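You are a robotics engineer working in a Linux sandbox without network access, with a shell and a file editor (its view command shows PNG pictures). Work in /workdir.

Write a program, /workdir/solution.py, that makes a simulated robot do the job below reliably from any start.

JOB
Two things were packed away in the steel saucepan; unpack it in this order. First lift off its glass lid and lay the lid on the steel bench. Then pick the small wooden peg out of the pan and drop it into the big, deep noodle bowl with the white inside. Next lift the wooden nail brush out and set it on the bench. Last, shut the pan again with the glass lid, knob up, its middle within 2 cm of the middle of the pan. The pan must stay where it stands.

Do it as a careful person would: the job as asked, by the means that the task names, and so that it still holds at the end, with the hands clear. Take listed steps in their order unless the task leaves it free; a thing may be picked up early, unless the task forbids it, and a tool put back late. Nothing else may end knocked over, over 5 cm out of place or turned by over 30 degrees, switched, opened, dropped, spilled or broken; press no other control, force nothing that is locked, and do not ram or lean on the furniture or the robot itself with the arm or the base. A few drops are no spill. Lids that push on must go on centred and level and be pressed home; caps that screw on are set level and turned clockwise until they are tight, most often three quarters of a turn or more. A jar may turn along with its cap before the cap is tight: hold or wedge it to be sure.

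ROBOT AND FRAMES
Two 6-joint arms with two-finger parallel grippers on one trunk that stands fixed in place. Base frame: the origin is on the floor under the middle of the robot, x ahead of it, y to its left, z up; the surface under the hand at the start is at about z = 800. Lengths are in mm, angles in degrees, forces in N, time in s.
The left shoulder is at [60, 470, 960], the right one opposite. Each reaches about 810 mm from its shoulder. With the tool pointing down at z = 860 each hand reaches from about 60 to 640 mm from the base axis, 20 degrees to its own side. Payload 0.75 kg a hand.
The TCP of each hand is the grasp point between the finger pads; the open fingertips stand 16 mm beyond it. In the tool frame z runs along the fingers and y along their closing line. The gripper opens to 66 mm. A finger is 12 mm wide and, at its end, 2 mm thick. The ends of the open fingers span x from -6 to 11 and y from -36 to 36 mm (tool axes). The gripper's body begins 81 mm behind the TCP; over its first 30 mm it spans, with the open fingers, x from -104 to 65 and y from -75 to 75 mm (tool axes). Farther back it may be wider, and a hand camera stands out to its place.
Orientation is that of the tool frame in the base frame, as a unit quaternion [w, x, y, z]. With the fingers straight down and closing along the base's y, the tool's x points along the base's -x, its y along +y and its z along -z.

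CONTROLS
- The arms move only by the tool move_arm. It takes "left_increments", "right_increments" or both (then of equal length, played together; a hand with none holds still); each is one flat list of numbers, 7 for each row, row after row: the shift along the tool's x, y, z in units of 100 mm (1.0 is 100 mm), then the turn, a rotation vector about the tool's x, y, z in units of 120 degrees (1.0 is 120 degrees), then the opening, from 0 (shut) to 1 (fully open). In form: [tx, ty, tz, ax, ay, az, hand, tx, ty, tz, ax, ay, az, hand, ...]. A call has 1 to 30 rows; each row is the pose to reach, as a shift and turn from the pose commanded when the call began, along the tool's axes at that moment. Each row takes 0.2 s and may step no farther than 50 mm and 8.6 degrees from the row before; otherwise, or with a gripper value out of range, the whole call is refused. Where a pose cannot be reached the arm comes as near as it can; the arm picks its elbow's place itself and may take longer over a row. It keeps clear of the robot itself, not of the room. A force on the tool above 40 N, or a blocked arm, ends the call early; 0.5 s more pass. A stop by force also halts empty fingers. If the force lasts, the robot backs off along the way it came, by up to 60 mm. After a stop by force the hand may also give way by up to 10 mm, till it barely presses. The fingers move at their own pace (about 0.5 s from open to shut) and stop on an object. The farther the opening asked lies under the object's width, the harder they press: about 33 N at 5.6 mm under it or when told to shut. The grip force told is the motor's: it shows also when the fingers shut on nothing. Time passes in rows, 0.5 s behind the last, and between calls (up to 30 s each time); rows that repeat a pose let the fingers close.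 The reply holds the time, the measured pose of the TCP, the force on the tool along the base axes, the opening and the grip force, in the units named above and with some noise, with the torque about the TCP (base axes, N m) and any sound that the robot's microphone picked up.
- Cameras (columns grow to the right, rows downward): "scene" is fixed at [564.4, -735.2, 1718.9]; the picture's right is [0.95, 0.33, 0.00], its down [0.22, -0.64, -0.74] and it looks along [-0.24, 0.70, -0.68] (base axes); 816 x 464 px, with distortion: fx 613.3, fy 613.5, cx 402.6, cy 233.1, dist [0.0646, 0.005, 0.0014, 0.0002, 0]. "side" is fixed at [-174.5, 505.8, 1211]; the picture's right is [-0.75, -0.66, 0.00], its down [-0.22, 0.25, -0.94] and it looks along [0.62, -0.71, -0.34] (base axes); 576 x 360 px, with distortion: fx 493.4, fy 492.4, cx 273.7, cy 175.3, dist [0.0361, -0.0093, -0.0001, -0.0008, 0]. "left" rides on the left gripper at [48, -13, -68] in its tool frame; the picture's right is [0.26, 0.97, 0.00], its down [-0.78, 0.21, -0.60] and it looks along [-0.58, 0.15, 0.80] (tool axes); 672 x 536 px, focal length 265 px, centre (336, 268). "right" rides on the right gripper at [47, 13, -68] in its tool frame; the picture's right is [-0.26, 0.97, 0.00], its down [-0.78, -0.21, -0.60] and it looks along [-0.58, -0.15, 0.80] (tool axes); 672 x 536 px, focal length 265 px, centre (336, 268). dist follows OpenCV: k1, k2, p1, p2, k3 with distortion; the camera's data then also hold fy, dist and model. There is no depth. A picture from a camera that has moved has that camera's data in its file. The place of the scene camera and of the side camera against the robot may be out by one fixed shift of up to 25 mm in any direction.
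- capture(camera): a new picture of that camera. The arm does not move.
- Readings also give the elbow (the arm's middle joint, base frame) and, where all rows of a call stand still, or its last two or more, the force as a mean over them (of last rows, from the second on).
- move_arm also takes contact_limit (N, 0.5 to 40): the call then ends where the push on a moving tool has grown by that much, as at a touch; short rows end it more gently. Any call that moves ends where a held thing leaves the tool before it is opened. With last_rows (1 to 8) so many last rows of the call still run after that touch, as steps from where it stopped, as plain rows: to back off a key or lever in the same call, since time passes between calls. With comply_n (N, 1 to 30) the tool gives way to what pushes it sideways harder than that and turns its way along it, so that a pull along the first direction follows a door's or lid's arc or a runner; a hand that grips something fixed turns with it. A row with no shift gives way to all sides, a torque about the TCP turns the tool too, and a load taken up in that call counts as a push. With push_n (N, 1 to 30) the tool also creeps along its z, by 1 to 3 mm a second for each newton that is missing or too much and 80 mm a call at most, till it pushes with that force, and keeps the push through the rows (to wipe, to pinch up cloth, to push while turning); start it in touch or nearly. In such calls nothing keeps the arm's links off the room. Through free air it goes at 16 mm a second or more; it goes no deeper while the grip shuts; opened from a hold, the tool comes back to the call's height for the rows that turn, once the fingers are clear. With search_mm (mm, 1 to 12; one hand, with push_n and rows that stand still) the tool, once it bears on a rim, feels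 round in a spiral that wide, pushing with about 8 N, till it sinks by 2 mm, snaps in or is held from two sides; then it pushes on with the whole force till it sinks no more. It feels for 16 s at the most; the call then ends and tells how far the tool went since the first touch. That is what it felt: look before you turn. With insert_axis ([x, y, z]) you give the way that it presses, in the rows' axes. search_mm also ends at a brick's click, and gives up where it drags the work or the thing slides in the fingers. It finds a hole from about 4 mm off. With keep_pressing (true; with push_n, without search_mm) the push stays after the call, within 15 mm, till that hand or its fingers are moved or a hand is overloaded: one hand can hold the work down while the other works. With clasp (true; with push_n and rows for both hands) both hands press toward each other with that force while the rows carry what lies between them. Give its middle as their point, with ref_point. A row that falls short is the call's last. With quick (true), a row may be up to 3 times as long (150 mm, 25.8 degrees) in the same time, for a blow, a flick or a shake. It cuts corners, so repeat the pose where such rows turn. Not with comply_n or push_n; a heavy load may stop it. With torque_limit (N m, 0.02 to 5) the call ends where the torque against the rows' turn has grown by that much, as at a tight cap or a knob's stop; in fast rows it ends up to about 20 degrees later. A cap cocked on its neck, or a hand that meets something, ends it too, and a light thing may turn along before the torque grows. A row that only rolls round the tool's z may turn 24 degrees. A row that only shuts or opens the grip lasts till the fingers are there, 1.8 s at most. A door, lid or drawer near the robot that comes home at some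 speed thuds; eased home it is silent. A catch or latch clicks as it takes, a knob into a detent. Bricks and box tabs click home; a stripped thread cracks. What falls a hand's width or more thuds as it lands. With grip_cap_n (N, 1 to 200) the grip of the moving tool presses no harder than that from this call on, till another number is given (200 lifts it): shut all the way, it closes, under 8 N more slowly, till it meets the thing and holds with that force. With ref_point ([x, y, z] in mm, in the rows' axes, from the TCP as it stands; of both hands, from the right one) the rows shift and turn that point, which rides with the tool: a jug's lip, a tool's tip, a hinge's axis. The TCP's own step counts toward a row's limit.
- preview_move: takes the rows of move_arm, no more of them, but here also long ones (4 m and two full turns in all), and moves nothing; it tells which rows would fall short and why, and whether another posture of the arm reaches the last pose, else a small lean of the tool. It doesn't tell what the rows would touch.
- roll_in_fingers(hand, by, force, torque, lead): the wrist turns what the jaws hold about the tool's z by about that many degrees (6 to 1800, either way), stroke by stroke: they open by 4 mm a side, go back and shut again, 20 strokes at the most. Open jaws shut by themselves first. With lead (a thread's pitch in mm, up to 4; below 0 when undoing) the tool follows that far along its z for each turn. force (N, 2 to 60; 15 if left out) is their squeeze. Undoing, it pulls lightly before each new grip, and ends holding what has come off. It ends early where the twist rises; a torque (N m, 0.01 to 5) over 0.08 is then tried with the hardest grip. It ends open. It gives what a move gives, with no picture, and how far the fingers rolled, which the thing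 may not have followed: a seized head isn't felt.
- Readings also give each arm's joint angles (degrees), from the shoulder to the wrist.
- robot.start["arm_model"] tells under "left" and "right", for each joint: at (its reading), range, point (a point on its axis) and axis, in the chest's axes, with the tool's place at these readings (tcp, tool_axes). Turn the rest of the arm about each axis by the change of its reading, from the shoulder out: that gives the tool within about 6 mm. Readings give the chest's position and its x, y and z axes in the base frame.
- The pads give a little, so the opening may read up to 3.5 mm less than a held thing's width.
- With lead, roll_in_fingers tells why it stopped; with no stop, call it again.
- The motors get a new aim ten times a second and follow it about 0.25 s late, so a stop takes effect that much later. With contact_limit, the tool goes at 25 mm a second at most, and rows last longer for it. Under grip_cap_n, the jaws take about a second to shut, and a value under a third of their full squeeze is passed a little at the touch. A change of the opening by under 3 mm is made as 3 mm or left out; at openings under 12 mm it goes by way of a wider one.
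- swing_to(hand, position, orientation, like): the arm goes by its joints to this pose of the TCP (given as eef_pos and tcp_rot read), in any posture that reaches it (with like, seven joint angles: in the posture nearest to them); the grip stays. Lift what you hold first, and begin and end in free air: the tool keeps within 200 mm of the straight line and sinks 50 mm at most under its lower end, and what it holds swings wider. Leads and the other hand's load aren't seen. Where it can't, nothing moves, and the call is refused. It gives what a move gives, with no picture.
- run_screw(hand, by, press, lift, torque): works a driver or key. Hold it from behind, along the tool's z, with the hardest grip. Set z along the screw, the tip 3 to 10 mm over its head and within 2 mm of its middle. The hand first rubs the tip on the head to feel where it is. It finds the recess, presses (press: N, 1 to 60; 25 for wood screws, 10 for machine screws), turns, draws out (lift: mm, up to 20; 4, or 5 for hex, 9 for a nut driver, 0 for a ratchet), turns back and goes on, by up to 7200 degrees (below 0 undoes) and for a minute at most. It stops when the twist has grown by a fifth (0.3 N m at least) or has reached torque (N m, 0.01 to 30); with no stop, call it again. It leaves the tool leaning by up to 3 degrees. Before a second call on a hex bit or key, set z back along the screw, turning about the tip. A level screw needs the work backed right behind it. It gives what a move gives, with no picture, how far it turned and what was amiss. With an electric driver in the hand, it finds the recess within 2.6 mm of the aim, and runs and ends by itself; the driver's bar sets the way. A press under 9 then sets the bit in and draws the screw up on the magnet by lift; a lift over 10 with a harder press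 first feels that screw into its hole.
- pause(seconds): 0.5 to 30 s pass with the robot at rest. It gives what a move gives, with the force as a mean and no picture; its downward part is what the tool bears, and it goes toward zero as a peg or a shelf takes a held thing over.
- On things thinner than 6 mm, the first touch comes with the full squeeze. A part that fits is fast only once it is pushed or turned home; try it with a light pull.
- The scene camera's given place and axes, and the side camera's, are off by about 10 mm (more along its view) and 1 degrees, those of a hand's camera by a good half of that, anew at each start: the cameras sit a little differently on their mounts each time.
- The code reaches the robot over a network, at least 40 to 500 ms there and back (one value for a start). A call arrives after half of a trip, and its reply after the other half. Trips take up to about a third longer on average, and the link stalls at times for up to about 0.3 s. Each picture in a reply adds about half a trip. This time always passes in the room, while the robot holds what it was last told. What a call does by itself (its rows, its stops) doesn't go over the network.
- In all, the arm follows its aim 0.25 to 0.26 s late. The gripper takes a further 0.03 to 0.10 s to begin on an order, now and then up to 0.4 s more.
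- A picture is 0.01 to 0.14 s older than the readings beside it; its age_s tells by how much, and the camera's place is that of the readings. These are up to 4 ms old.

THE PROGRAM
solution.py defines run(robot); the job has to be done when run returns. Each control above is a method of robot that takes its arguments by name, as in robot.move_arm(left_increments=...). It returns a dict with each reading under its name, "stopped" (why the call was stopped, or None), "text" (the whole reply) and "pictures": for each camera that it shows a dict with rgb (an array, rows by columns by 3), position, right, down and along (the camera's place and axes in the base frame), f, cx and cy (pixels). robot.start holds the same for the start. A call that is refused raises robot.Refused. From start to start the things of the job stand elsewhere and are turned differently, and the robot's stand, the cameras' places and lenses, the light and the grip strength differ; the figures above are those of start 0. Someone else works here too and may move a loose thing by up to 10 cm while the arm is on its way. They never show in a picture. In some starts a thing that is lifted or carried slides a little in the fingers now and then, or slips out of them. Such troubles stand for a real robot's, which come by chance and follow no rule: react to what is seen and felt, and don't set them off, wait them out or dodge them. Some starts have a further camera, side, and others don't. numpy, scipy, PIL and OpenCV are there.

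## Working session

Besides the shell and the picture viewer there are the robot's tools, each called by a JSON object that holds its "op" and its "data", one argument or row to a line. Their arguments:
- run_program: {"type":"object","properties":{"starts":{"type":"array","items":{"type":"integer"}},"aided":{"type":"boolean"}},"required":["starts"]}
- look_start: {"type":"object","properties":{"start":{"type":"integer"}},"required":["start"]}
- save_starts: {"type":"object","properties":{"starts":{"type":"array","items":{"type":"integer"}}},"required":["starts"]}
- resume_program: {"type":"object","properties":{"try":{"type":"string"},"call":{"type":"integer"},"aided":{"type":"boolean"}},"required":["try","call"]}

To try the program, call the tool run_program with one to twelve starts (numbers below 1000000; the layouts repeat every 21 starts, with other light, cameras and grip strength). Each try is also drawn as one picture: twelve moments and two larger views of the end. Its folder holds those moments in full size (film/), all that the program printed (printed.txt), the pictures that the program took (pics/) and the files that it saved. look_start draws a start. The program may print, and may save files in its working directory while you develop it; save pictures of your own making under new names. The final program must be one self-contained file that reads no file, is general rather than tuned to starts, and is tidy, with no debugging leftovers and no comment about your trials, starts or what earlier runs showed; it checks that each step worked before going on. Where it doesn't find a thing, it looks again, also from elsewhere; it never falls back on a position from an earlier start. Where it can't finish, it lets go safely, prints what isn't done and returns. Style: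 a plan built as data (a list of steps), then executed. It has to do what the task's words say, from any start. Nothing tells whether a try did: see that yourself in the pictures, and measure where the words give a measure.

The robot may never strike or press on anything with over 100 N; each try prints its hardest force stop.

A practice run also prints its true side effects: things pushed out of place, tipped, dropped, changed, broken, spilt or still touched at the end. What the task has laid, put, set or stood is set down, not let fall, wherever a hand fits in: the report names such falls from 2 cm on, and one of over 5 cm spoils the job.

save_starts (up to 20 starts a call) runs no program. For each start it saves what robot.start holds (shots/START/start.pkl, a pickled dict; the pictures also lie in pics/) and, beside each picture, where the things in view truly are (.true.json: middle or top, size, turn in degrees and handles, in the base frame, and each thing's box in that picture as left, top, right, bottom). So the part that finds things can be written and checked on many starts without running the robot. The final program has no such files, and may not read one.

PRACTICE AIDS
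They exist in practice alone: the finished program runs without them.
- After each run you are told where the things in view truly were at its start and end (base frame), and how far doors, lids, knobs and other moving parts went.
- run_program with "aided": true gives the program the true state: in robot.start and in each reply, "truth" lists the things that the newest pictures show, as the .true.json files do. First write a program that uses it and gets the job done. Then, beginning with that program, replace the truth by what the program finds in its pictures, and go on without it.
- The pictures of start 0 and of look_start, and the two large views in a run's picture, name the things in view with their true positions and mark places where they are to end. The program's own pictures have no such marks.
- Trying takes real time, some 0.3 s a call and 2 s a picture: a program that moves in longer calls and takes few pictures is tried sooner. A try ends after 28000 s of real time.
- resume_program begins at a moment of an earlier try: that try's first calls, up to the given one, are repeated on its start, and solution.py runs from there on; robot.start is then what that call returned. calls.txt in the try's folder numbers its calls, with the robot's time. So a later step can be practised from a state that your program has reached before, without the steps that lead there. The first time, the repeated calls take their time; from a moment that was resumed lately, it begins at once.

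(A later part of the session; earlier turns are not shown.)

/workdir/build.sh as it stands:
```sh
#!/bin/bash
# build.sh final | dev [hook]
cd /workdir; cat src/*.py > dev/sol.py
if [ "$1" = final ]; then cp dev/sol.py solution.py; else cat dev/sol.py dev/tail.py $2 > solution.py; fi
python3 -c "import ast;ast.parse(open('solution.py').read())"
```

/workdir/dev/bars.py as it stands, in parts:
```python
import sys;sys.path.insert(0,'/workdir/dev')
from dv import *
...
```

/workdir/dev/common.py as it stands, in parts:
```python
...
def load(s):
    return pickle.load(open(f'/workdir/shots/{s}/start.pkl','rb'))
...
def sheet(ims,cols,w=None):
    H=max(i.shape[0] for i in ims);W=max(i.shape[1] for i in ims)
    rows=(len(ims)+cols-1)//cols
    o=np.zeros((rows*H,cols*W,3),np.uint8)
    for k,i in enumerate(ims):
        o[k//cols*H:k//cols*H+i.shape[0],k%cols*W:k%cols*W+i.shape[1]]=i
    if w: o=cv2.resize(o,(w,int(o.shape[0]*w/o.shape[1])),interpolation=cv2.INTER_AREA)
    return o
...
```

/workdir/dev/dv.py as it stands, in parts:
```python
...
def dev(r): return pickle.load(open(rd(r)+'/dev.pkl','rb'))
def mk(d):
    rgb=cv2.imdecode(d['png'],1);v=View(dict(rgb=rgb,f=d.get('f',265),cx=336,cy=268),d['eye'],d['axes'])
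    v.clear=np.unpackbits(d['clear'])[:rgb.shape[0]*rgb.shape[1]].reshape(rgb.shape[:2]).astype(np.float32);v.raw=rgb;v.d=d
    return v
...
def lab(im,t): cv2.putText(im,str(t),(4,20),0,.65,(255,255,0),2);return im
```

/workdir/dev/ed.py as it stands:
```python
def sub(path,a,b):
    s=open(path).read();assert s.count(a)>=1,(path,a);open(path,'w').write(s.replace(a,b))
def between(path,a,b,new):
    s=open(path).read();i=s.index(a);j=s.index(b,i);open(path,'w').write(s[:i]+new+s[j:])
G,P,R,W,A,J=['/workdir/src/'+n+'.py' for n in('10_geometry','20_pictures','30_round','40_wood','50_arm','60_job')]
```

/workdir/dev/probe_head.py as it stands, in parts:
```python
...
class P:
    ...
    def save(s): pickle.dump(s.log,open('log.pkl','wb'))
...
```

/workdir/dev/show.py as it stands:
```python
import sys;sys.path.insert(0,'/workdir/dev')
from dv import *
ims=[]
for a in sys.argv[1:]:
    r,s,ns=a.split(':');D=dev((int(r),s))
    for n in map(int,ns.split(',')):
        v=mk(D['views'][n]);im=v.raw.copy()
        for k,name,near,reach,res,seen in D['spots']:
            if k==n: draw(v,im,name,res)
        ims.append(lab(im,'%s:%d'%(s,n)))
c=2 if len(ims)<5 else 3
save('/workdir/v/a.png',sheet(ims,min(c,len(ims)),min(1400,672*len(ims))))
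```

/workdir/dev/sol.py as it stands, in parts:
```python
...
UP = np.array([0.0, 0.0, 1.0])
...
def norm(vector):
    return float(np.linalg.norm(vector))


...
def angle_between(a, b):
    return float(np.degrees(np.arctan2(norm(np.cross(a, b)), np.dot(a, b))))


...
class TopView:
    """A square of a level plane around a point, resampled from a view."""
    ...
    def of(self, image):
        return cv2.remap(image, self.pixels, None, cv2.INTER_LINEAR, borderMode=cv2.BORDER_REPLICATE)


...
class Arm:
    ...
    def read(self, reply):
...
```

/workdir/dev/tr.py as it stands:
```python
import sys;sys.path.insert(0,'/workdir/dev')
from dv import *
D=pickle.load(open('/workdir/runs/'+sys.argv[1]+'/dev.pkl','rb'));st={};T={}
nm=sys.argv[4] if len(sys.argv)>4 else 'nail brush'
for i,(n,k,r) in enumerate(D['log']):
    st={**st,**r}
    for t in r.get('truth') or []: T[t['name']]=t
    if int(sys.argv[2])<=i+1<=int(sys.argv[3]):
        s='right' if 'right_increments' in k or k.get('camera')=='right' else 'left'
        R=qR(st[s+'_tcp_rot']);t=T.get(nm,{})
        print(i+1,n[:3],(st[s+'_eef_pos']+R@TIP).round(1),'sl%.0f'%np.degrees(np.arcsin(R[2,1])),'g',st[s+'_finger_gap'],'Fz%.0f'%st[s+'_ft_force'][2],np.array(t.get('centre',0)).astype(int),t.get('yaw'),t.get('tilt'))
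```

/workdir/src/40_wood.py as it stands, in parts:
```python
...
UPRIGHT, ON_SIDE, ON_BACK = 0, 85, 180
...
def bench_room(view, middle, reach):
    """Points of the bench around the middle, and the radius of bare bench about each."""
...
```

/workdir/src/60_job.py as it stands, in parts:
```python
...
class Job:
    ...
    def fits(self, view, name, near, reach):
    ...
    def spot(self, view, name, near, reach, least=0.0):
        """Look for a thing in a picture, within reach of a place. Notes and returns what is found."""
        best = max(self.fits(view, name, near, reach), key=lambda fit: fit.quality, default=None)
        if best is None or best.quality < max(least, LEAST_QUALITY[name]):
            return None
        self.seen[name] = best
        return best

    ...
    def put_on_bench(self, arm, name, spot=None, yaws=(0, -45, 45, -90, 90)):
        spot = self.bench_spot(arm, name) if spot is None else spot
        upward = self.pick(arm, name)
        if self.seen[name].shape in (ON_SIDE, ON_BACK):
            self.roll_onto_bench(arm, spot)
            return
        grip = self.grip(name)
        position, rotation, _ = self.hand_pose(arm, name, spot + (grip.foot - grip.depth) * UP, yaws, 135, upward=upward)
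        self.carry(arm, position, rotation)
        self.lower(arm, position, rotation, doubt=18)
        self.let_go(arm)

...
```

```bash
cd /workdir && python3 dev/tr.py 015_start9 18 44
```

```text
18 mov [329.7 269.3 824.7] sl-21 g 50.5 Fz6 [326 265 818] -8.0 90
19 mov [329.3 267.8 822.4] sl-21 g 50.5 Fz6 [326 265 818] -8.0 90
20 mov [329.9 267.6 820. ] sl-21 g 50.5 Fz7 [326 265 818] -8.0 90
21 mov [329.6 266.8 820.4] sl-22 g 33.1 Fz8 [326 267 819] -8.0 70
22 mov [328.3 268.3 938.8] sl-21 g 33.1 Fz-11 [327 270 937] -8.0 71
23 mov [379.  638.1 945. ] sl-57 g 33.1 Fz-0 [375 632 941] -10.0 33
24 mov [379.4 640.1 842.6] sl-57 g 33.1 Fz5 [375 633 839] -10.0 34
25 mov [379.  639.7 839.7] sl-57 g 33.1 Fz4 [375 633 836] -10.0 34
26 mov [379.1 639.8 836.6] sl-57 g 33.1 Fz4 [375 633 833] -10.0 34
27 mov [378.7 639.4 834.1] sl-57 g 33.1 Fz4 [374 633 830] -10.0 33
28 mov [378.7 639.4 831.7] sl-57 g 33.1 Fz4 [374 633 828] -10.0 33
29 mov [378.7 639.3 829.3] sl-57 g 33.1 Fz4 [374 633 826] -10.0 33
30 mov [378.4 638.9 827.5] sl-57 g 33.1 Fz6 [374 632 824] -10.0 33
31 mov [378.8 638.7 826.6] sl-57 g 33.2 Fz9 [374 632 823] -10.0 33
32 mov [379.5 638.5 825.2] sl-58 g 33.2 Fz11 [375 632 822] -11.0 33
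33 mov [379.6 638.5 825.2] sl-58 g 33.2 Fz2 [375 632 822] -11.0 33
34 mov [379.8 638.7 825.1] sl-58 g 40.1 Fz1 [375 634 821] -11.0 26
35 mov [381.1 647.5 825.2] sl-57 g 40.1 Fz4 [376 639 820] -11.0 18
36 mov [382.6 655.3 824.6] sl-57 g 40.1 Fz5 [377 644 817] -10.0 0
37 mov [383.  663.2 825.1] sl-57 g 40.1 Fz4 [377 644 817] -10.0 0
38 mov [384.8 679.4 825. ] sl-57 g 40.1 Fz4 [377 644 817] -10.0 0
39 mov [384.2 680.2 974.9] sl-58 g 40.1 Fz-9 [377 644 817] -10.0 0
40 mov [376.4 640.2 991.2] sl-0 g 66.0 Fz4 [377 644 817] -10.0 0
41 cap [376.4 640.2 991.2] sl-0 g 66.0 Fz4 [377 644 817] -10.0 0
42 mov [ 245.6  469.  1073.8] sl-0 g 66.0 Fz-2 [377 644 817] -10.0 0
```

```bash
cd /workdir && cat > /tmp/e.py <<'E'
import sys;sys.path.insert(0,'/workdir/dev')
from ed import *
sub(J,"        if self.seen[name].shape in (ON_SIDE, ON_BACK):\n","        if self.seen[name].shape in (ON_SIDE, ON_BACK) and angle_between(upward, -UP) < 6:\n")
E
python3 /tmp/e.py; ./build.sh dev; cat dev/bars.py; (time python3 dev/bars.py '01[14]_start9' brush) 2>&1 | cut -c1-170 | tail -50
```

```text
import sys;sys.path.insert(0,'/workdir/dev')
from dv import *
nm=sys.argv[2]
for d in sorted(glob.glob('/workdir/runs/'+sys.argv[1])):
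    D=pickle.load(open(d+'/dev.pkl','rb'));line=[]
    for n,name,near,reach,r,seen in (D['spots'] if len(sys.argv)<4 else [(n,nm,None,100,0,0) for n in range(len(D['views']))]):
        if name!=nm: continue
        x=D['views'][n];v=mk(x);T=x['T']
        if nm=='peg':
            t=T['bag peg'];c=np.array(T["bag peg's sprung half"]['pivot'])+[0,0,5];bar=PEG;yaw=t['yaw']+90;top=10
        else:
            t=T['nail brush'];bar=UPRIGHT if t['tilt']<60 else ON_BACK if t['tilt']>120 else ON_SIDE;c=np.array(t['centre'])+[0,0,17];yaw=t['yaw'];top=34
            if near is None: near=c
        inb=apart(c,T.get('noodle bowl',{'centre':[0,0]})['centre'])<60
        F=sorted((find_peg if nm=='peg' else find_brush)(v,at_height(near,815 if inb else c[2]-top),reach),key=lambda f:-f.quality)
        ok=lambda f:apart(f.centre,c)<28 and f.shape==bar and (bar!=ON_SIDE or abs(wrap(heading(f.axis)-heading([g for g in F if g.shape==bar][0].axis)))<90)
        good=[f for f in F if ok(f)];bad=[f for f in F if not ok(f)]
        s='%d%s:'%(n,'B' if inb else '')
        if good: f=good[0];s+='%.2f(%d,%d,%d;%d)'%(f.quality,*(f.centre-c).round(),wrap(heading(f.axis)-yaw) if nm=='peg' or bar==ON_SIDE else wrap(2*(heading(f.axis)-yaw))/2)
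        if bad: s+='x%.2f'%bad[0].quality+('s' if apart(bad[0].centre,c)<28 else '')
        line.append(s)
    print(d[-7:],*line)
_start9 15:0.80(-5,-1,1;4)x0.43 18:0.69(-4,0,1;4)x0.42s 26:0.91(-5,-3,0;4)x0.59s 28:0.94(-5,-3,-1;4)x0.54 29:0.79(-4,-1,0;4)x0.53s 30:x0.45s 32:0.75(5,-2,3;5)x0.53s 33:0.
_start9 0:0.78(-2,-2,-1;4)x0.67s 2:0.79(4,-1,2;5)x0.52s 3:0.72(3,1,2;5)x0.48s 4:0.87(1,-1,0;4)x0.72s 5:0.80(-4,-2,-4;4)x0.64s 6:0.82(-4,0,-3;4)x0.56s 7:0.87(2,2,1;4)x0.65

real	0m43.940s
user	0m50.079s
sys	0m4.195s
```

```bash
cd /workdir && python3 dev/bars.py '01[14]_start9' brush; python3 dev/show.py 11:9:30,32,33,36,39,42
```

```text
_start9 15:0.80(-5,-1,1;4)x0.43 18:0.69(-4,0,1;4)x0.42s 26:0.91(-5,-3,0;4)x0.59s 28:0.94(-5,-3,-1;4)x0.54 29:0.79(-4,-1,0;4)x0.53s 30:x0.45s 32:0.75(5,-2,3;5)x0.53s 33:0.68(3,0,3;5)x0.51s 34:0.82(-3,-3,-2;4)x0.61s 36:x0.35 37:0.83(-3,-2,-2;4)x0.63s 39:x0.25 40:0.84(-3,-2,-2;4)x0.69s 42:x0.32 43:0.84(-3,-2,-2;4)x0.63s 45:x0.32 46:0.77(-3,-2,-2;5)x0.64s 48:x0.37 49:0.80(-3,-2,-1;4)x0.65s 51:x0.29 52:0.81(-3,-2,-1;4)x0.64s
_start9 0:0.78(-2,-2,-1;4)x0.67s 2:0.79(4,-1,2;5)x0.52s 3:0.72(3,1,2;5)x0.48s 4:0.87(1,-1,0;4)x0.72s 5:0.80(-4,-2,-4;4)x0.64s 6:0.82(-4,0,-3;4)x0.56s 7:0.87(2,2,1;4)x0.65s 8:0.72(-3,-2,-3;4)x0.56s 9:0.81(-3,-1,-2;4)x0.49s 10:0.81(1,-1,1;3)x0.68s 11:0.78(2,3,1;4)x0.60s 12:0.76(1,4,1;4)x0.52s 13:0.85(1,-1,1;3)x0.69s 14:0.66(-4,-5,-3;4)x0.64s 15:0.82(-3,-1,-2;4)x0.51s 16:0.87(2,-2,0;3)x0.74s 17:0.79(-4,-2,-4;4)x0.61s 18:0.81(-3,0,-3;4)x0.56s 19:0.89(3,2,1;4)x0.72s 20:0.65(-3,-2,-3;3)x0.52s 21:0.91(2,-1,1;3)x0.69s 22:0.80(2,2,1;4)x0.59s 23:0.58(1,2,1;2)x0.47s 24:0.86(2,-1,1;3)x0.69s 25:0.61(-5,-18,-3;-175)x0.58s 26:0.81(-3,-1,-2;4)x0.58s 27:0.89(2,-1,1;3)x0.67s
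```

View /workdir/v/a.png

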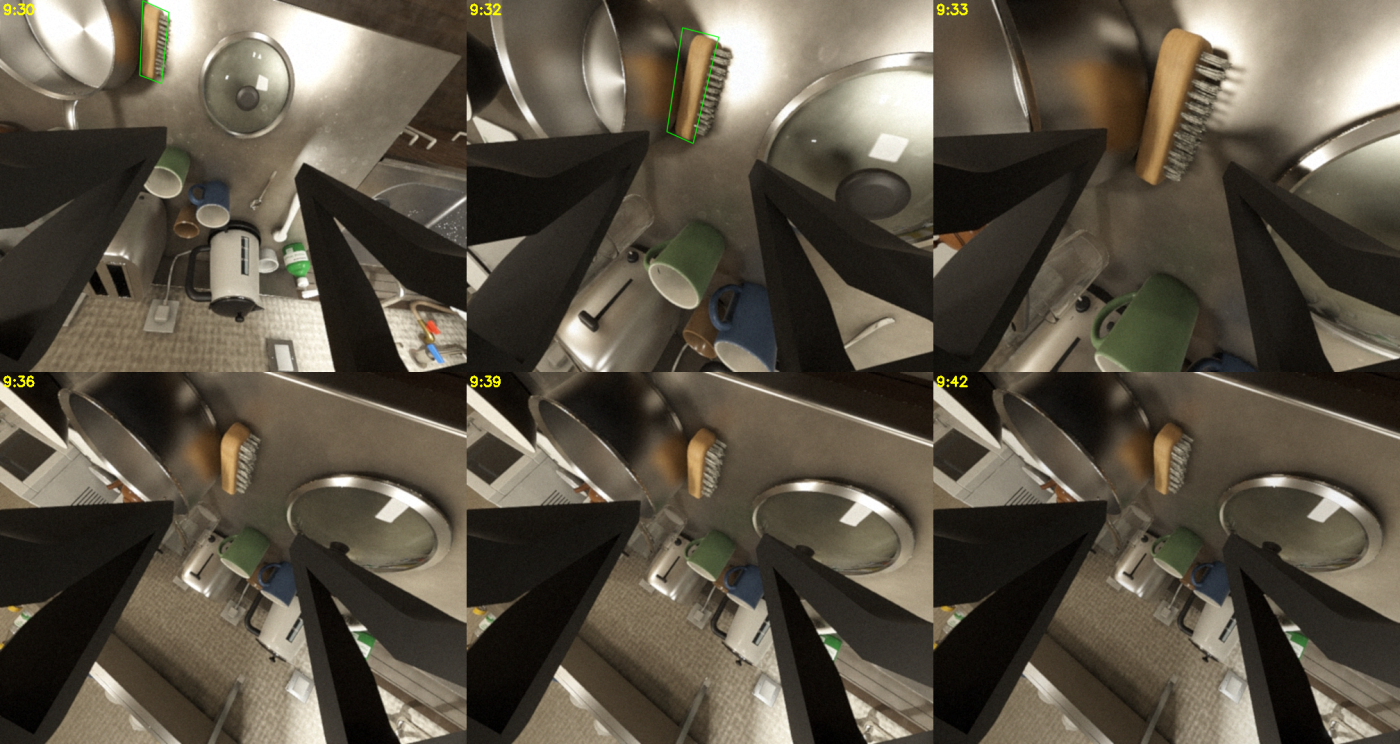

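```bash
cd /workdir && cat > /tmp/e.py <<'E'
import sys;sys.path.insert(0,'/workdir/dev')
from ed import *
sub(J,'''        best = max(self.fits(view, name, near, reach), key=lambda fit: fit.quality, default=None)
''','''        def merit(fit):
            last = self.seen.get(name)
            return fit.quality + 0.07 * bool(last and last.shape == fit.shape and norm(last.centre - fit.centre) < 12)

        best = max(self.fits(view, name, near, reach), key=merit, default=None)
''')
E
python3 /tmp/e.py; ./build.sh dev
```

```text
(no output)
```

{"op": "run_program", "data": {
  "starts": [9,11,15,16,17,18,19,20],
  "aided": true
}}

```text
start 9: the program ran to its end; ended at 416 s after 243 calls; force stops 0; side effects: none; picture: runs/016_start9/film.png
truly, at the start (base frame, mm): saucepan lid middle [323.0, 150.0, 920.0], turned 0.0 degrees; steel bench top [420.0, -50.0, 800.0], turned -90.0 degrees; bag peg middle [300.0, 154.0, 813.0], turned -90.0 degrees; noodle bowl middle [350.0, -212.0, 842.0], turned 92.0 degrees; nail brush middle [351.0, 150.0, 828.0], turned -90.0 degrees; saucepan middle [409.0, 150.0, 858.0], turned 0.0 degrees; bag peg's sprung half middle [305.0, 146.0, 813.0], turned to -0.0 degrees (shut 0.0, open 15.0); mug middle [550.0, 275.0, 847.0], turned -70.0 degrees; tumbler middle [550.0, 150.0, 846.0], turned -90.0 degrees; teapot lid middle [570.0, -58.0, 903.0], turned 80.0 degrees; handleless tea cup middle [535.0, 65.0, 839.0], turned -90.0 degrees; teapot middle [570.0, -60.0, 847.0], turned 80.0 degrees; toaster cancel button middle [650.0, 220.0, 838.0], slid to -0.0 (shut 0.0, open 2.0); mug middle [610.0, 390.0, 847.0], turned -120.0 degrees; toaster browning dial middle [647.0, 160.0, 838.0], turned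 to 100.0 degrees (shut 0.0, open 250.0); toaster lever middle [756.0, 190.0, 926.0], slid to -0.0 (shut 0.0, open 76.0)
truly, at the end (base frame, mm): saucepan lid middle [322.0, 150.0, 920.0], turned 4.0 degrees; steel bench top [420.0, -50.0, 800.0], turned -90.0 degrees; bag peg middle [351.0, -214.0, 821.0], turned 127.0 degrees; noodle bowl middle [350.0, -212.0, 842.0], turned 92.0 degrees; nail brush middle [376.0, 638.0, 817.0], turned 40.0 degrees; saucepan middle [409.0, 150.0, 858.0], turned 0.0 degrees; slice of bread middle [379.0, -580.0, 813.0]; bread plate middle [380.0, -580.0, 808.0], turned -90.0 degrees; bag peg's sprung half middle [342.0, -210.0, 821.0], turned to -0.0 degrees (shut 0.0, open 15.0); mug middle [550.0, 275.0, 847.0], turned -70.0 degrees
truly, parts that move: bag peg's sprung half turns from 0 (shut) to 15 (open) degrees: -0 at the start, -0 to -0 on the way, -0 at the end; toaster cancel button slides from 0 (shut) to 2 (open) mm: -0 at the start, -0 to -0 on the way, -0 at the end; toaster browning dial turns from 0 (shut) to 250 (open) degrees: 100 at the start, 100 to 100 on the way, 100 at the end; toaster lever slides from 0 (shut) to 76 (open) mm: -0 at the start, -0 to -0 on the way, -0 at the end; microwave door turns from 0 (shut) to 100 (open) degrees: 0 at the start, 0 to 0 on the way, 0 at the end; rice cooker heat dial turns from 210 (shut) to 0 (open) degrees: 210 at the start, 210 to 210 on the way, 210 at the end; kitchen scale tare button slides from 0 (shut) to 2 (open) mm: -0 at the start, -0 to -0 on the way, -0 at the end; kettle switch turns from 0 (shut) to 14 (open) degrees: 0 at the start, 0 to 0 on the way, 0 at the end

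start 11: the program ran to its end; ended at 335 s after 180 calls; force stops 0; side effects: none; picture: runs/016_start11/film.png
truly, at the start (base frame, mm): saucepan lid middle [373.0, 200.0, 920.0], turned 0.0 degrees; steel bench top [470.0, 0.0, 800.0], turned -90.0 degrees; bag peg middle [350.0, 204.0, 813.0], turned -90.0 degrees; noodle bowl middle [368.0, -145.0, 842.0], turned 11.0 degrees; nail brush middle [401.0, 200.0, 828.0], turned -90.0 degrees; saucepan middle [459.0, 200.0, 858.0], turned 0.0 degrees; bag peg's sprung half middle [355.0, 196.0, 813.0], turned to -0.0 degrees (shut 0.0, open 15.0); mug middle [600.0, 325.0, 847.0], turned -70.0 degrees; tumbler middle [600.0, 200.0, 846.0], turned -90.0 degrees; teapot lid middle [620.0, -8.0, 903.0], turned 80.0 degrees; handleless tea cup middle [585.0, 115.0, 839.0], turned -90.0 degrees; teapot middle [620.0, -10.0, 847.0], turned 80.0 degrees; mug middle [660.0, 440.0, 847.0], turned -120.0 degrees; toaster cancel button middle [700.0, 270.0, 838.0], slid to -0.0 (shut 0.0, open 2.0); toaster browning dial middle [697.0, 210.0, 838.0], turned to 100.0 degrees (shut 0.0, open 250.0)
truly, at the end (base frame, mm): saucepan lid middle [372.0, 201.0, 920.0], turned 1.0 degrees; steel bench top [470.0, 0.0, 800.0], turned -90.0 degrees; bag peg middle [371.0, -139.0, 822.0], turned -146.0 degrees; noodle bowl middle [368.0, -145.0, 842.0], turned 11.0 degrees; nail brush middle [429.0, 688.0, 817.0], turned 45.0 degrees; saucepan middle [459.0, 200.0, 858.0], turned 0.0 degrees; slice of bread middle [429.0, -530.0, 813.0]; bread plate middle [430.0, -530.0, 808.0], turned -90.0 degrees; bag peg's sprung half middle [368.0, -147.0, 818.0], turned to -0.0 degrees (shut 0.0, open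 15.0); mug middle [600.0, 325.0, 847.0], turned -70.0 degrees
truly, parts that move: bag peg's sprung half turns from 0 (shut) to 15 (open) degrees: -0 at the start, -0 to -0 on the way, -0 at the end; toaster cancel button slides from 0 (shut) to 2 (open) mm: -0 at the start, -0 to -0 on the way, -0 at the end; toaster browning dial turns from 0 (shut) to 250 (open) degrees: 100 at the start, 100 to 100 on the way, 100 at the end; rice cooker heat dial turns from 210 (shut) to 0 (open) degrees: 210 at the start, 210 to 210 on the way, 210 at the end; kitchen scale tare button slides from 0 (shut) to 2 (open) mm: -0 at the start, -0 to -0 on the way, -0 at the end; kettle switch turns from 0 (shut) to 14 (open) degrees: 0 at the start, 0 to 0 on the way, 0 at the end; soap dispenser pump slides from 0 (shut) to 13 (open) mm: -0 at the start, -0 to -0 on the way, -0 at the end

start 15: the program ran to its end; ended at 406 s after 235 calls; force stops 0; side effects: none; picture: runs/016_start15/film.png
truly, at the start (base frame, mm): saucepan lid middle [323.0, 200.0, 920.0], turned 0.0 degrees; steel bench top [420.0, 0.0, 800.0], turned -90.0 degrees; bag peg middle [300.0, 204.0, 813.0], turned -90.0 degrees; noodle bowl middle [335.0, -250.0, 842.0], turned 21.0 degrees; nail brush middle [351.0, 200.0, 828.0], turned -90.0 degrees; saucepan middle [409.0, 200.0, 858.0], turned 0.0 degrees; teapot lid middle [570.0, -8.0, 903.0], turned 80.0 degrees; bag peg's sprung half middle [305.0, 196.0, 813.0], turned to -0.0 degrees (shut 0.0, open 15.0); teapot middle [570.0, -10.0, 847.0], turned 80.0 degrees; handleless tea cup middle [535.0, 115.0, 839.0], turned -90.0 degrees; tumbler middle [550.0, 200.0, 846.0], turned -90.0 degrees; mug middle [550.0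, 325.0, 847.0], turned -70.0 degrees; kitchen scale middle [575.0, -280.0, 809.0], turned 0.0 degrees
truly, at the end (base frame, mm): saucepan lid middle [323.0, 200.0, 920.0], turned -1.0 degrees; steel bench top [420.0, 0.0, 800.0], turned -90.0 degrees; bag peg middle [340.0, -250.0, 819.0], turned 131.0 degrees; noodle bowl middle [335.0, -250.0, 842.0], turned 21.0 degrees; nail brush middle [371.0, 674.0, 817.0], turned 46.0 degrees; saucepan middle [409.0, 200.0, 858.0], turned 0.0 degrees; slice of bread middle [379.0, -530.0, 813.0]; bread plate middle [380.0, -530.0, 808.0], turned -90.0 degrees; bag peg's sprung half middle [331.0, -248.0, 818.0], turned to -0.0 degrees (shut 0.0, open 15.0); mug middle [550.0, 325.0, 847.0], turned -70.0 degrees; microwave door middle [628.0, -604.0, 941.0], turned to 0.0 degrees (shut 0.0, open 100.0); dish cloth middle [392.0, -772.0, 801.0], its own corners [[265.0, -642.0, 802.0], [260.0, -889.0, 801.0], [510.0, -896.0, 801.0], [515.0, -649.0, 802.0]], 100% lying open; mug middle [610.0, 440.0, 847.0], turned -120.0 degrees
truly, parts that move: bag peg's sprung half turns from 0 (shut) to 15 (open) degrees: -0 at the start, -0 to -0 on the way, -0 at the end; microwave door turns from 0 (shut) to 100 (open) degrees: 0 at the start, 0 to 0 on the way, 0 at the end; toaster browning dial turns from 0 (shut) to 250 (open) degrees: 100 at the start, 100 to 100 on the way, 100 at the end; toaster cancel button slides from 0 (shut) to 2 (open) mm: -0 at the start, -0 to -0 on the way, -0 at the end; rice cooker heat dial turns from 210 (shut) to 0 (open) degrees: 210 at the start, 210 to 210 on the way, 210 at the end; kitchen scale tare button slides from 0 (shut) to 2 (open) mm: -0 at the start, -0 to -0 on the way, -0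 at the end; kettle switch turns from 0 (shut) to 14 (open) degrees: 0 at the start, 0 to 0 on the way, 0 at the end; toaster lever slides from 0 (shut) to 76 (open) mm: -0 at the start, -0 to -0 on the way, -0 at the end

start 16: the program ran to its end; ended at 284 s after 180 calls; force stops 0; side effects: none; picture: runs/016_start16/film.png
truly, at the start (base frame, mm): saucepan lid middle [323.0, 200.0, 920.0], turned 0.0 degrees; steel bench top [420.0, 0.0, 800.0], turned -90.0 degrees; bag peg middle [300.0, 204.0, 813.0], turned -90.0 degrees; noodle bowl middle [366.0, -20.0, 842.0], turned 1.0 degrees; nail brush middle [351.0, 200.0, 828.0], turned -90.0 degrees; saucepan middle [409.0, 200.0, 858.0], turned 0.0 degrees; slice of bread middle [379.0, -530.0, 813.0]; bread plate middle [380.0, -530.0, 808.0], turned -90.0 degrees; mug middle [550.0, 325.0, 847.0], turned -70.0 degrees; microwave door middle [628.0, -604.0, 941.0], turned to 0.0 degrees (shut 0.0, open 100.0); tumbler middle [550.0, 200.0, 846.0], turned -90.0 degrees; mug middle [610.0, 440.0, 847.0], turned -120.0 degrees; bag peg's sprung half middle [305.0, 196.0, 813.0], turned to -0.0 degrees (shut 0.0, open 15.0); toaster cancel button middle [650.0, 270.0, 838.0], slid to -0.0 (shut 0.0, open 2.0); kitchen scale tare button middle [630.0, -366.0, 819.0], slid to -0.0 (shut 0.0, open 2.0); kitchen scale middle [575.0, -280.0, 809.0], turned 0.0 degrees
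truly, at the end (base frame, mm): saucepan lid middle [322.0, 200.0, 920.0], turned 2.0 degrees; steel bench top [420.0, 0.0, 800.0], turned -90.0 degrees; bag peg middle [372.0, -21.0, 819.0], turned -148.0 degrees; noodle bowl middle [366.0, -20.0, 842.0], turned 1.0 degrees; nail brush middle [377.0, 681.0, 817.0], turned 40.0 degrees; saucepan middle [409.0, 200.0, 858.0], turned 0.0 degrees; slice of bread middle [379.0, -530.0, 813.0]; bread plate middle [380.0, -530.0, 808.0], turned -90.0 degrees; mug middle [550.0, 325.0, 847.0], turned -70.0 degrees; microwave door middle [628.0, -604.0, 941.0], turned to 0.0 degrees (shut 0.0, open 100.0); dish cloth middle [392.0, -772.0, 801.0], its own corners [[265.0, -642.0, 802.0], [261.0, -889.0, 801.0], [510.0, -896.0, 801.0], [515.0, -649.0, 802.0]], 100% lying open; mug middle [610.0, 440.0, 847.0], turned -120.0 degrees
truly, parts that move: microwave door turns from 0 (shut) to 100 (open) degrees: 0 at the start, 0 to 0 on the way, 0 at the end; bag peg's sprung half turns from 0 (shut) to 15 (open) degrees: -0 at the start, -0 to -0 on the way, -0 at the end; toaster cancel button slides from 0 (shut) to 2 (open) mm: -0 at the start, -0 to -0 on the way, -0 at the end; kitchen scale tare button slides from 0 (shut) to 2 (open) mm: -0 at the start, -0 to -0 on the way, -0 at the end; toaster browning dial turns from 0 (shut) to 250 (open) degrees: 100 at the start, 100 to 100 on the way, 100 at the end; rice cooker heat dial turns from 210 (shut) to 0 (open) degrees: 210 at the start, 210 to 210 on the way, 210 at the end; top bench unit drawer slides from 0 (shut) to 605 (open) mm: 0 at the start, 0 to 0 on the way, 0 at the end; kettle switch turns from 0 (shut) to 14 (open) degrees: 0 at the start, 0 to 0 on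 the way, 0 at the end

start 17: the program ran to its end; ended at 283 s after 174 calls; force stops 0; side effects: none; picture: runs/016_start17/film.png
truly, at the start (base frame, mm): saucepan lid middle [373.0, 200.0, 920.0], turned 0.0 degrees; steel bench top [470.0, 0.0, 800.0], turned -90.0 degrees; bag peg middle [350.0, 204.0, 813.0], turned -90.0 degrees; noodle bowl middle [363.0, -110.0, 842.0], turned -165.0 degrees; nail brush middle [401.0, 200.0, 828.0], turned -90.0 degrees; saucepan middle [459.0, 200.0, 858.0], turned 0.0 degrees; bag peg's sprung half middle [355.0, 196.0, 813.0], turned to -0.0 degrees (shut 0.0, open 15.0); mug middle [600.0, 325.0, 847.0], turned -70.0 degrees; teapot lid middle [620.0, -8.0, 903.0], turned 80.0 degrees; tumbler middle [600.0, 200.0, 846.0], turned -90.0 degrees; mug middle [660.0, 440.0, 847.0], turned -120.0 degrees; handleless tea cup middle [585.0, 115.0, 839.0], turned -90.0 degrees; teapot middle [620.0, -10.0, 847.0], turned 80.0 degrees; toaster cancel button middle [700.0, 270.0, 838.0], slid to -0.0 (shut 0.0, open 2.0); toaster browning dial middle [697.0, 210.0, 838.0], turned to 100.0 degrees (shut 0.0, open 250.0); teaspoon middle [640.0, 580.0, 807.0], turned -10.0 degrees
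truly, at the end (base frame, mm): saucepan lid middle [373.0, 200.0, 920.0], turned 1.0 degrees; steel bench top [470.0, 0.0, 800.0], turned -90.0 degrees; bag peg middle [361.0, -108.0, 820.0], turned -129.0 degrees; noodle bowl middle [363.0, -110.0, 842.0], turned -165.0 degrees; nail brush middle [431.0, 675.0, 817.0], turned 47.0 degrees; saucepan middle [459.0, 200.0, 858.0], turned 0.0 degrees; slice of bread middle [429.0, -531.0, 813.0]; bread plate middle [430.0, -530.0, 808.0], turned -90.0 degrees; mug middle [600.0, 325.0, 847.0], turned -70.0 degrees
truly, parts that move: bag peg's sprung half turns from 0 (shut) to 15 (open) degrees: -0 at the start, -0 to -0 on the way, -0 at the end; toaster cancel button slides from 0 (shut) to 2 (open) mm: -0 at the start, -0 to -0 on the way, -0 at the end; toaster browning dial turns from 0 (shut) to 250 (open) degrees: 100 at the start, 100 to 100 on the way, 100 at the end; rice cooker heat dial turns from 210 (shut) to 0 (open) degrees: 210 at the start, 210 to 210 on the way, 210 at the end; top bench unit drawer slides from 0 (shut) to 605 (open) mm: 0 at the start, 0 to 0 on the way, 0 at the end; kettle switch turns from 0 (shut) to 14 (open) degrees: 0 at the start, 0 to 0 on the way, 0 at the end; left bench cupboard door turns from 0 (shut) to 108 (open) degrees: 0 at the start, 0 to 0 on the way, 0 at the end; kettle lid turns from 0 (shut) to 82 (open) degrees: -0 at the start, -0 to -0 on the way, -0 at the end

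start 18: the program ran to its end; ended at 375 s after 242 calls; force stops 0; side effects: none; picture: runs/016_start18/film.png
truly, at the start (base frame, mm): saucepan lid middle [323.0, 100.0, 920.0], turned 0.0 degrees; steel bench top [420.0, -100.0, 800.0], turned -90.0 degrees; bag peg middle [300.0, 104.0, 813.0], turned -90.0 degrees; noodle bowl middle [325.0, -195.0, 842.0], turned 58.0 degrees; nail brush middle [351.0, 100.0, 828.0], turned -90.0 degrees; saucepan middle [409.0, 100.0, 858.0], turned 0.0 degrees; bag peg's sprung half middle [305.0, 96.0, 813.0], turned to -0.0 degrees (shut 0.0, open 15.0); teapot lid middle [570.0, -108.0, 903.0], turned 80.0 degrees; handleless tea cup middle [535.0, 15.0, 839.0], turned -90.0 degrees; teapot middle [570.0, -110.0, 847.0], turned 80.0 degrees; tumbler middle [550.0, 100.0, 846.0], turned -90.0 degrees; mug middle [550.0, 225.0, 847.0], turned -70.0 degrees
truly, at the end (base frame, mm): saucepan lid middle [315.0, 108.0, 920.0], turned 1.0 degrees; steel bench top [420.0, -100.0, 800.0], turned -90.0 degrees; bag peg middle [365.0, -267.0, 819.0], turned -61.0 degrees; noodle bowl middle [370.0, -269.0, 842.0], turned 58.0 degrees; nail brush middle [385.0, 583.0, 817.0], turned -1.0 degrees; saucepan middle [403.0, 115.0, 857.0], turned 5.0 degrees; slice of bread middle [379.0, -630.0, 813.0]; bread plate middle [380.0, -630.0, 808.0], turned -90.0 degrees; bag peg's sprung half middle [373.0, -272.0, 818.0], turned to -0.0 degrees (shut 0.0, open 15.0); kitchen scale middle [575.0, -380.0, 809.0], turned 0.0 degrees
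truly, parts that move: bag peg's sprung half turns from 0 (shut) to 15 (open) degrees: -0 at the start, -0 to -0 on the way, -0 at the end; toaster cancel button slides from 0 (shut) to 2 (open) mm: -0 at the start, -0 to -0 on the way, -0 at the end; toaster browning dial turns from 0 (shut) to 250 (open) degrees: 100 at the start, 100 to 100 on the way, 100 at the end; rice cooker heat dial turns from 210 (shut) to 0 (open) degrees: 210 at the start, 210 to 210 on the way, 210 at the end; kitchen scale tare button slides from 0 (shut) to 2 (open) mm: -0 at the start, -0 to -0 on the way, -0 at the end; top bench unit drawer slides from 0 (shut) to 605 (open) mm: 0 at the start, 0 to 0 on the way, 0 at the end; kettle switch turns from 0 (shut) to 14 (open) degrees: 0 at the start, 0 to 0 on the way, 0 at the end; second bench unit drawer slides from 0 (shut) to 605 (open) mm: 0 at the start, 0 to 0 on the way, 0 at the end

start 19: the program ran to its end; ended at 432 s after 261 calls; force stops 0; side effects: none; picture: runs/016_start19/film.png
truly, at the start (base frame, mm): saucepan lid middle [323.0, 100.0, 920.0], turned 0.0 degrees; steel bench top [420.0, -100.0, 800.0], turned -90.0 degrees; bag peg middle [300.0, 104.0, 813.0], turned -90.0 degrees; noodle bowl middle [348.0, -209.0, 842.0], turned 156.0 degrees; nail brush middle [351.0, 100.0, 828.0], turned -90.0 degrees; saucepan middle [409.0, 100.0, 858.0], turned 0.0 degrees; bag peg's sprung half middle [305.0, 96.0, 813.0], turned to -0.0 degrees (shut 0.0, open 15.0); teapot lid middle [570.0, -108.0, 903.0], turned 80.0 degrees; teapot middle [570.0, -110.0, 847.0], turned 80.0 degrees; handleless tea cup middle [535.0, 15.0, 839.0], turned -90.0 degrees; tumbler middle [550.0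, 100.0, 846.0], turned -90.0 degrees; mug middle [550.0, 225.0, 847.0], turned -70.0 degrees
truly, at the end (base frame, mm): saucepan lid middle [315.0, 113.0, 918.0], turned 2.0 degrees; steel bench top [420.0, -100.0, 800.0], turned -90.0 degrees; bag peg middle [343.0, -209.0, 820.0], turned -51.0 degrees; noodle bowl middle [348.0, -209.0, 842.0], turned 156.0 degrees; nail brush middle [370.0, 594.0, 817.0], turned -2.0 degrees; saucepan middle [402.0, 122.0, 855.0], turned 7.0 degrees; slice of bread middle [379.0, -630.0, 813.0]; bread plate middle [380.0, -630.0, 808.0], turned -90.0 degrees; bag peg's sprung half middle [352.0, -212.0, 820.0], turned to -0.0 degrees (shut 0.0, open 15.0); kitchen scale middle [575.0, -380.0, 809.0], turned 0.0 degrees
truly, parts that move: bag peg's sprung half turns from 0 (shut) to 15 (open) degrees: -0 at the start, -0 to -0 on the way, -0 at the end; toaster cancel button slides from 0 (shut) to 2 (open) mm: -0 at the start, -0 to -0 on the way, -0 at the end; toaster browning dial turns from 0 (shut) to 250 (open) degrees: 100 at the start, 100 to 100 on the way, 100 at the end; rice cooker heat dial turns from 210 (shut) to 0 (open) degrees: 210 at the start, 210 to 210 on the way, 210 at the end; kitchen scale tare button slides from 0 (shut) to 2 (open) mm: -0 at the start, -0 to -0 on the way, -0 at the end; kettle switch turns from 0 (shut) to 14 (open) degrees: 0 at the start, 0 to 0 on the way, 0 at the end; toaster lever slides from 0 (shut) to 76 (open) mm: -0 at the start, -0 to -0 on the way, -0 at the end
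Trying again: stopped in row 8 (left hand): the held thing left the tool; the commanded pose is now the measured one

start 20: the program ran to its end; ended at 385 s after 240 calls; force stops 0; side effects: none; picture: runs/016_start20/film.png
truly, at the start (base frame, mm): saucepan lid middle [323.0, 100.0, 920.0], turned 0.0 degrees; steel bench top [420.0, -100.0, 800.0], turned -90.0 degrees; bag peg middle [300.0, 104.0, 813.0], turned -90.0 degrees; noodle bowl middle [313.0, -179.0, 842.0], turned -6.0 degrees; nail brush middle [351.0, 100.0, 828.0], turned -90.0 degrees; saucepan middle [409.0, 100.0, 858.0], turned 0.0 degrees; bag peg's sprung half middle [305.0, 96.0, 813.0], turned to -0.0 degrees (shut 0.0, open 15.0); teapot lid middle [570.0, -108.0, 903.0], turned 80.0 degrees; mug middle [550.0, 225.0, 847.0], turned -70.0 degrees; tumbler middle [550.0, 100.0, 846.0], turned -90.0 degrees; teapot middle [570.0, -110.0, 847.0], turned 80.0 degrees; handleless tea cup middle [535.0, 15.0, 839.0], turned -90.0 degrees; toaster cancel button middle [650.0, 170.0, 838.0], slid to -0.0 (shut 0.0, open 2.0); toaster browning dial middle [647.0, 110.0, 838.0], turned to 100.0 degrees (shut 0.0, open 250.0)
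truly, at the end (base frame, mm): saucepan lid middle [322.0, 98.0, 920.0], turned 4.0 degrees; steel bench top [420.0, -100.0, 800.0], turned -90.0 degrees; bag peg middle [318.0, -182.0, 819.0], turned -165.0 degrees; noodle bowl middle [313.0, -179.0, 842.0], turned -6.0 degrees; nail brush middle [368.0, 590.0, 817.0], turned -1.0 degrees; saucepan middle [409.0, 99.0, 858.0], turned 0.0 degrees; slice of bread middle [379.0, -630.0, 813.0]; bread plate middle [380.0, -630.0, 808.0], turned -90.0 degrees; bag peg's sprung half middle [311.0, -189.0, 820.0], turned to -0.0 degrees (shut 0.0, open 15.0); kitchen scale middle [575.0, -380.0, 809.0], turned 0.0 degrees
truly, parts that move: bag peg's sprung half turns from 0 (shut) to 15 (open) degrees: -0 at the start, -0 to -0 on the way, -0 at the end; toaster cancel button slides from 0 (shut) to 2 (open) mm: -0 at the start, -0 to -0 on the way, -0 at the end; toaster browning dial turns from 0 (shut) to 250 (open) degrees: 100 at the start, 100 to 100 on the way, 100 at the end; rice cooker heat dial turns from 210 (shut) to 0 (open) degrees: 210 at the start, 210 to 210 on the way, 210 at the end; kettle switch turns from 0 (shut) to 14 (open) degrees: 0 at the start, 0 to 0 on the way, 0 at the end
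Trying again: stopped in row 12 (left hand): the held thing left the tool; the commanded pose is now the measured one
Trying again: stopped in row 8 (left hand): the held thing left the tool; the commanded pose is now the measured one
```

```bash
cd /workdir && python3 dev/ev.py 016_start18 016_start19 016_start20 | cut -c1-170
```

```text
== 016_start18
 #97 160s brush [-6  9 -1] -> [345 109 827] yaw -85.0 tilt 3 | l z961 [460 -41 832] yaw 46 lean 37 gap 14.4 
 #97 160s pan [-6 15 -1] -> [403 115 857] yaw 5.0 tilt 3 | l z961 [460 -41 832] yaw 46 lean 37 gap 14.4 
 #131 204s bowl [ 45 -74   0] -> [ 370 -269  842] yaw 58.0 tilt 0 | r z949 [455 -55 860] yaw 51 lean 18 gap 31.8 
 #161 246s peg [  1  -1 -42] -> [ 365 -267  819] yaw -61.0 tilt 10 | r z876 [ 370 -263  874] yaw 34 lean 2 gap 32.2 
== 016_start19
 #94 168s brush [-5  4  0] -> [346 104 828] yaw -89.0 tilt 3 | l z956 [459 -32 838] yaw 47 lean 28 gap 14.1 
 #94 168s pan [-6  5  0] -> [403 105 858] yaw 1.0 tilt 3 | l z956 [459 -32 838] yaw 47 lean 28 gap 14.1 
 #97 171s pan [0 2 0] -> [403 107 858] yaw 1.0 tilt 3 | l z834 [458 -33 833] yaw 46 lean 28 gap 14.1 
 #98 172s brush [-1  6 -1] -> [345 110 827] yaw -85.0 tilt 3 | l z833 [457 -30 826] yaw 47 lean 28 gap 14.1 
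 #98 172s pan [-1  9 -1] -> [402 116 857] yaw 4.0 tilt 3 | l z833 [457 -30 826] yaw 47 lean 28 gap 14.1 
 #100 174s pan [ 0  3 -1] -> [402 119 856] yaw 5.0 tilt 3 | l z826 [458 -30 822] yaw 47 lean 28 gap 14.1 
 #109 185s peg [-4  1 -1] -> [450 -42 805] yaw -41.0 tilt 0 | l z819 [460 -34 822] yaw 47 lean 29 gap 31.9 
 #149 250s peg [ -2   2 -47] -> [ 343 -209  820] yaw -51.0 tilt 10 | r z877 [ 352 -200  876] yaw 43 lean 3 gap 32.1 
 #256 422s pan [ 0  3 -1] -> [402 122 855] yaw 7.0 tilt 2 | l z945 [317 114 945] yaw -0 lean 2 gap 39.0 
== 016_start20
 #95 151s peg [  9 -31 -52] -> [ 314 -182  825] yaw -158.0 tilt 37 | l z888 [ 299 -148  888] yaw -69 lean 43 gap 32.1 
 #96 153s peg [ 4  0 -6] -> [ 318 -182  819] yaw -165.0 tilt 10 | l z888 [ 298 -149  977] yaw -69 lean 42 gap 32.1 
 #138 232s brush [-42  -6  -2] -> [309  94 826] yaw -88.0 tilt 3 | l z949 [344 101 896] yaw -86 lean 5 gap 51.9 
 #199 324s lid [-2  2 -3] -> [368 382 829] yaw 2.0 tilt 0 | l z857 [372 381 897] yaw 0 lean 2 gap 0.0 stopped in row 8 (le
```

```bash
cd /workdir && grep -n "relay_spot" runs/01[016]_*/trace.txt | cut -c1-140; ls runs/016_start18/film | head -30; cat > dev/room3.py <<'E'
import sys,re;sys.path.insert(0,'/workdir/dev')
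from dv import *
ims=[]
for d in sorted(glob.glob('/workdir/runs/'+sys.argv[1])):
    D=pickle.load(open(d+'/dev.pkl','rb'))
    for n,x,y in re.findall(r'v(\d+) relay_spot \(array\(\[ *([-\d.]+), *([-\d.]+)',open(d+'/trace.txt').read()):
        v=mk(D['views'][int(n)]);mid=np.array([400,0,800.]);pts,rad=bench_room(v,mid,330)
        top=TopView(v,mid,330,2.0);im=top.of(v.raw).copy()
        im[rad==0]=im[rad==0]*[.7,.7,.7]+[70,0,0];im[rad>48]=im[rad>48]*[.7,.7,.7]+[0,70,0]
        cv2.circle(im,(int((float(x)-400+330)/2),int((float(y)+330)/2)),4,(0,0,255),-1)
        ims.append(lab(np.ascontiguousarray(im[:,40:330]),d[-7:]))
save('/workdir/v/a.png',sheet(ims[:8],4))
E
python3 dev/room3.py '016*'
```

```text
runs/010_start12/trace.txt:48:  v8 relay_spot (array([325.05, -10.  , 800.  ]), 60.05542554947976)
runs/010_start14/trace.txt:45:  v8 relay_spot (array([357.18, -10.  , 800.  ]), 57.13047211394514)
runs/010_start6/trace.txt:49:  v8 relay_spot (array([377.03, -40.  , 800.  ]), 53.584716004089046)
runs/010_start9/trace.txt:46:  v8 relay_spot (array([406.64, -50.  , 800.  ]), 50.47302545228103)
runs/011_start10/trace.txt:82:  v17 relay_spot (array([401.91, -50.  , 800.  ]), 50.84369484226307)
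runs/011_start12/trace.txt:80:  v17 relay_spot (array([332.38, -10.  , 800.  ]), 59.37466956285392)
runs/011_start9/trace.txt:80:  v17 relay_spot (array([372.74, -20.  , 800.  ]), 55.207101192229544)
runs/016_start15/trace.txt:75:  v17 relay_spot (array([339.84,  10.  , 800.  ]), 59.77563741160619)
runs/016_start18/trace.txt:78:  v17 relay_spot (array([466.03, -50.  , 800.  ]), 45.975521412978324)
runs/016_start19/trace.txt:77:  v17 relay_spot (array([459.11, -40.  , 800.  ]), 47.13334087027706)
runs/016_start9/trace.txt:79:  v17 relay_spot (array([392.9, -30. , 800. ]), 52.89531942688468)
00_0s.png
01_22s.png
02_49s.png
03_68s.png
04_90s.png
05_111s.png
06_142s.png
07_171s.png
08_216s.png
09_256s.png
10_321s.png
11_375s.png
```

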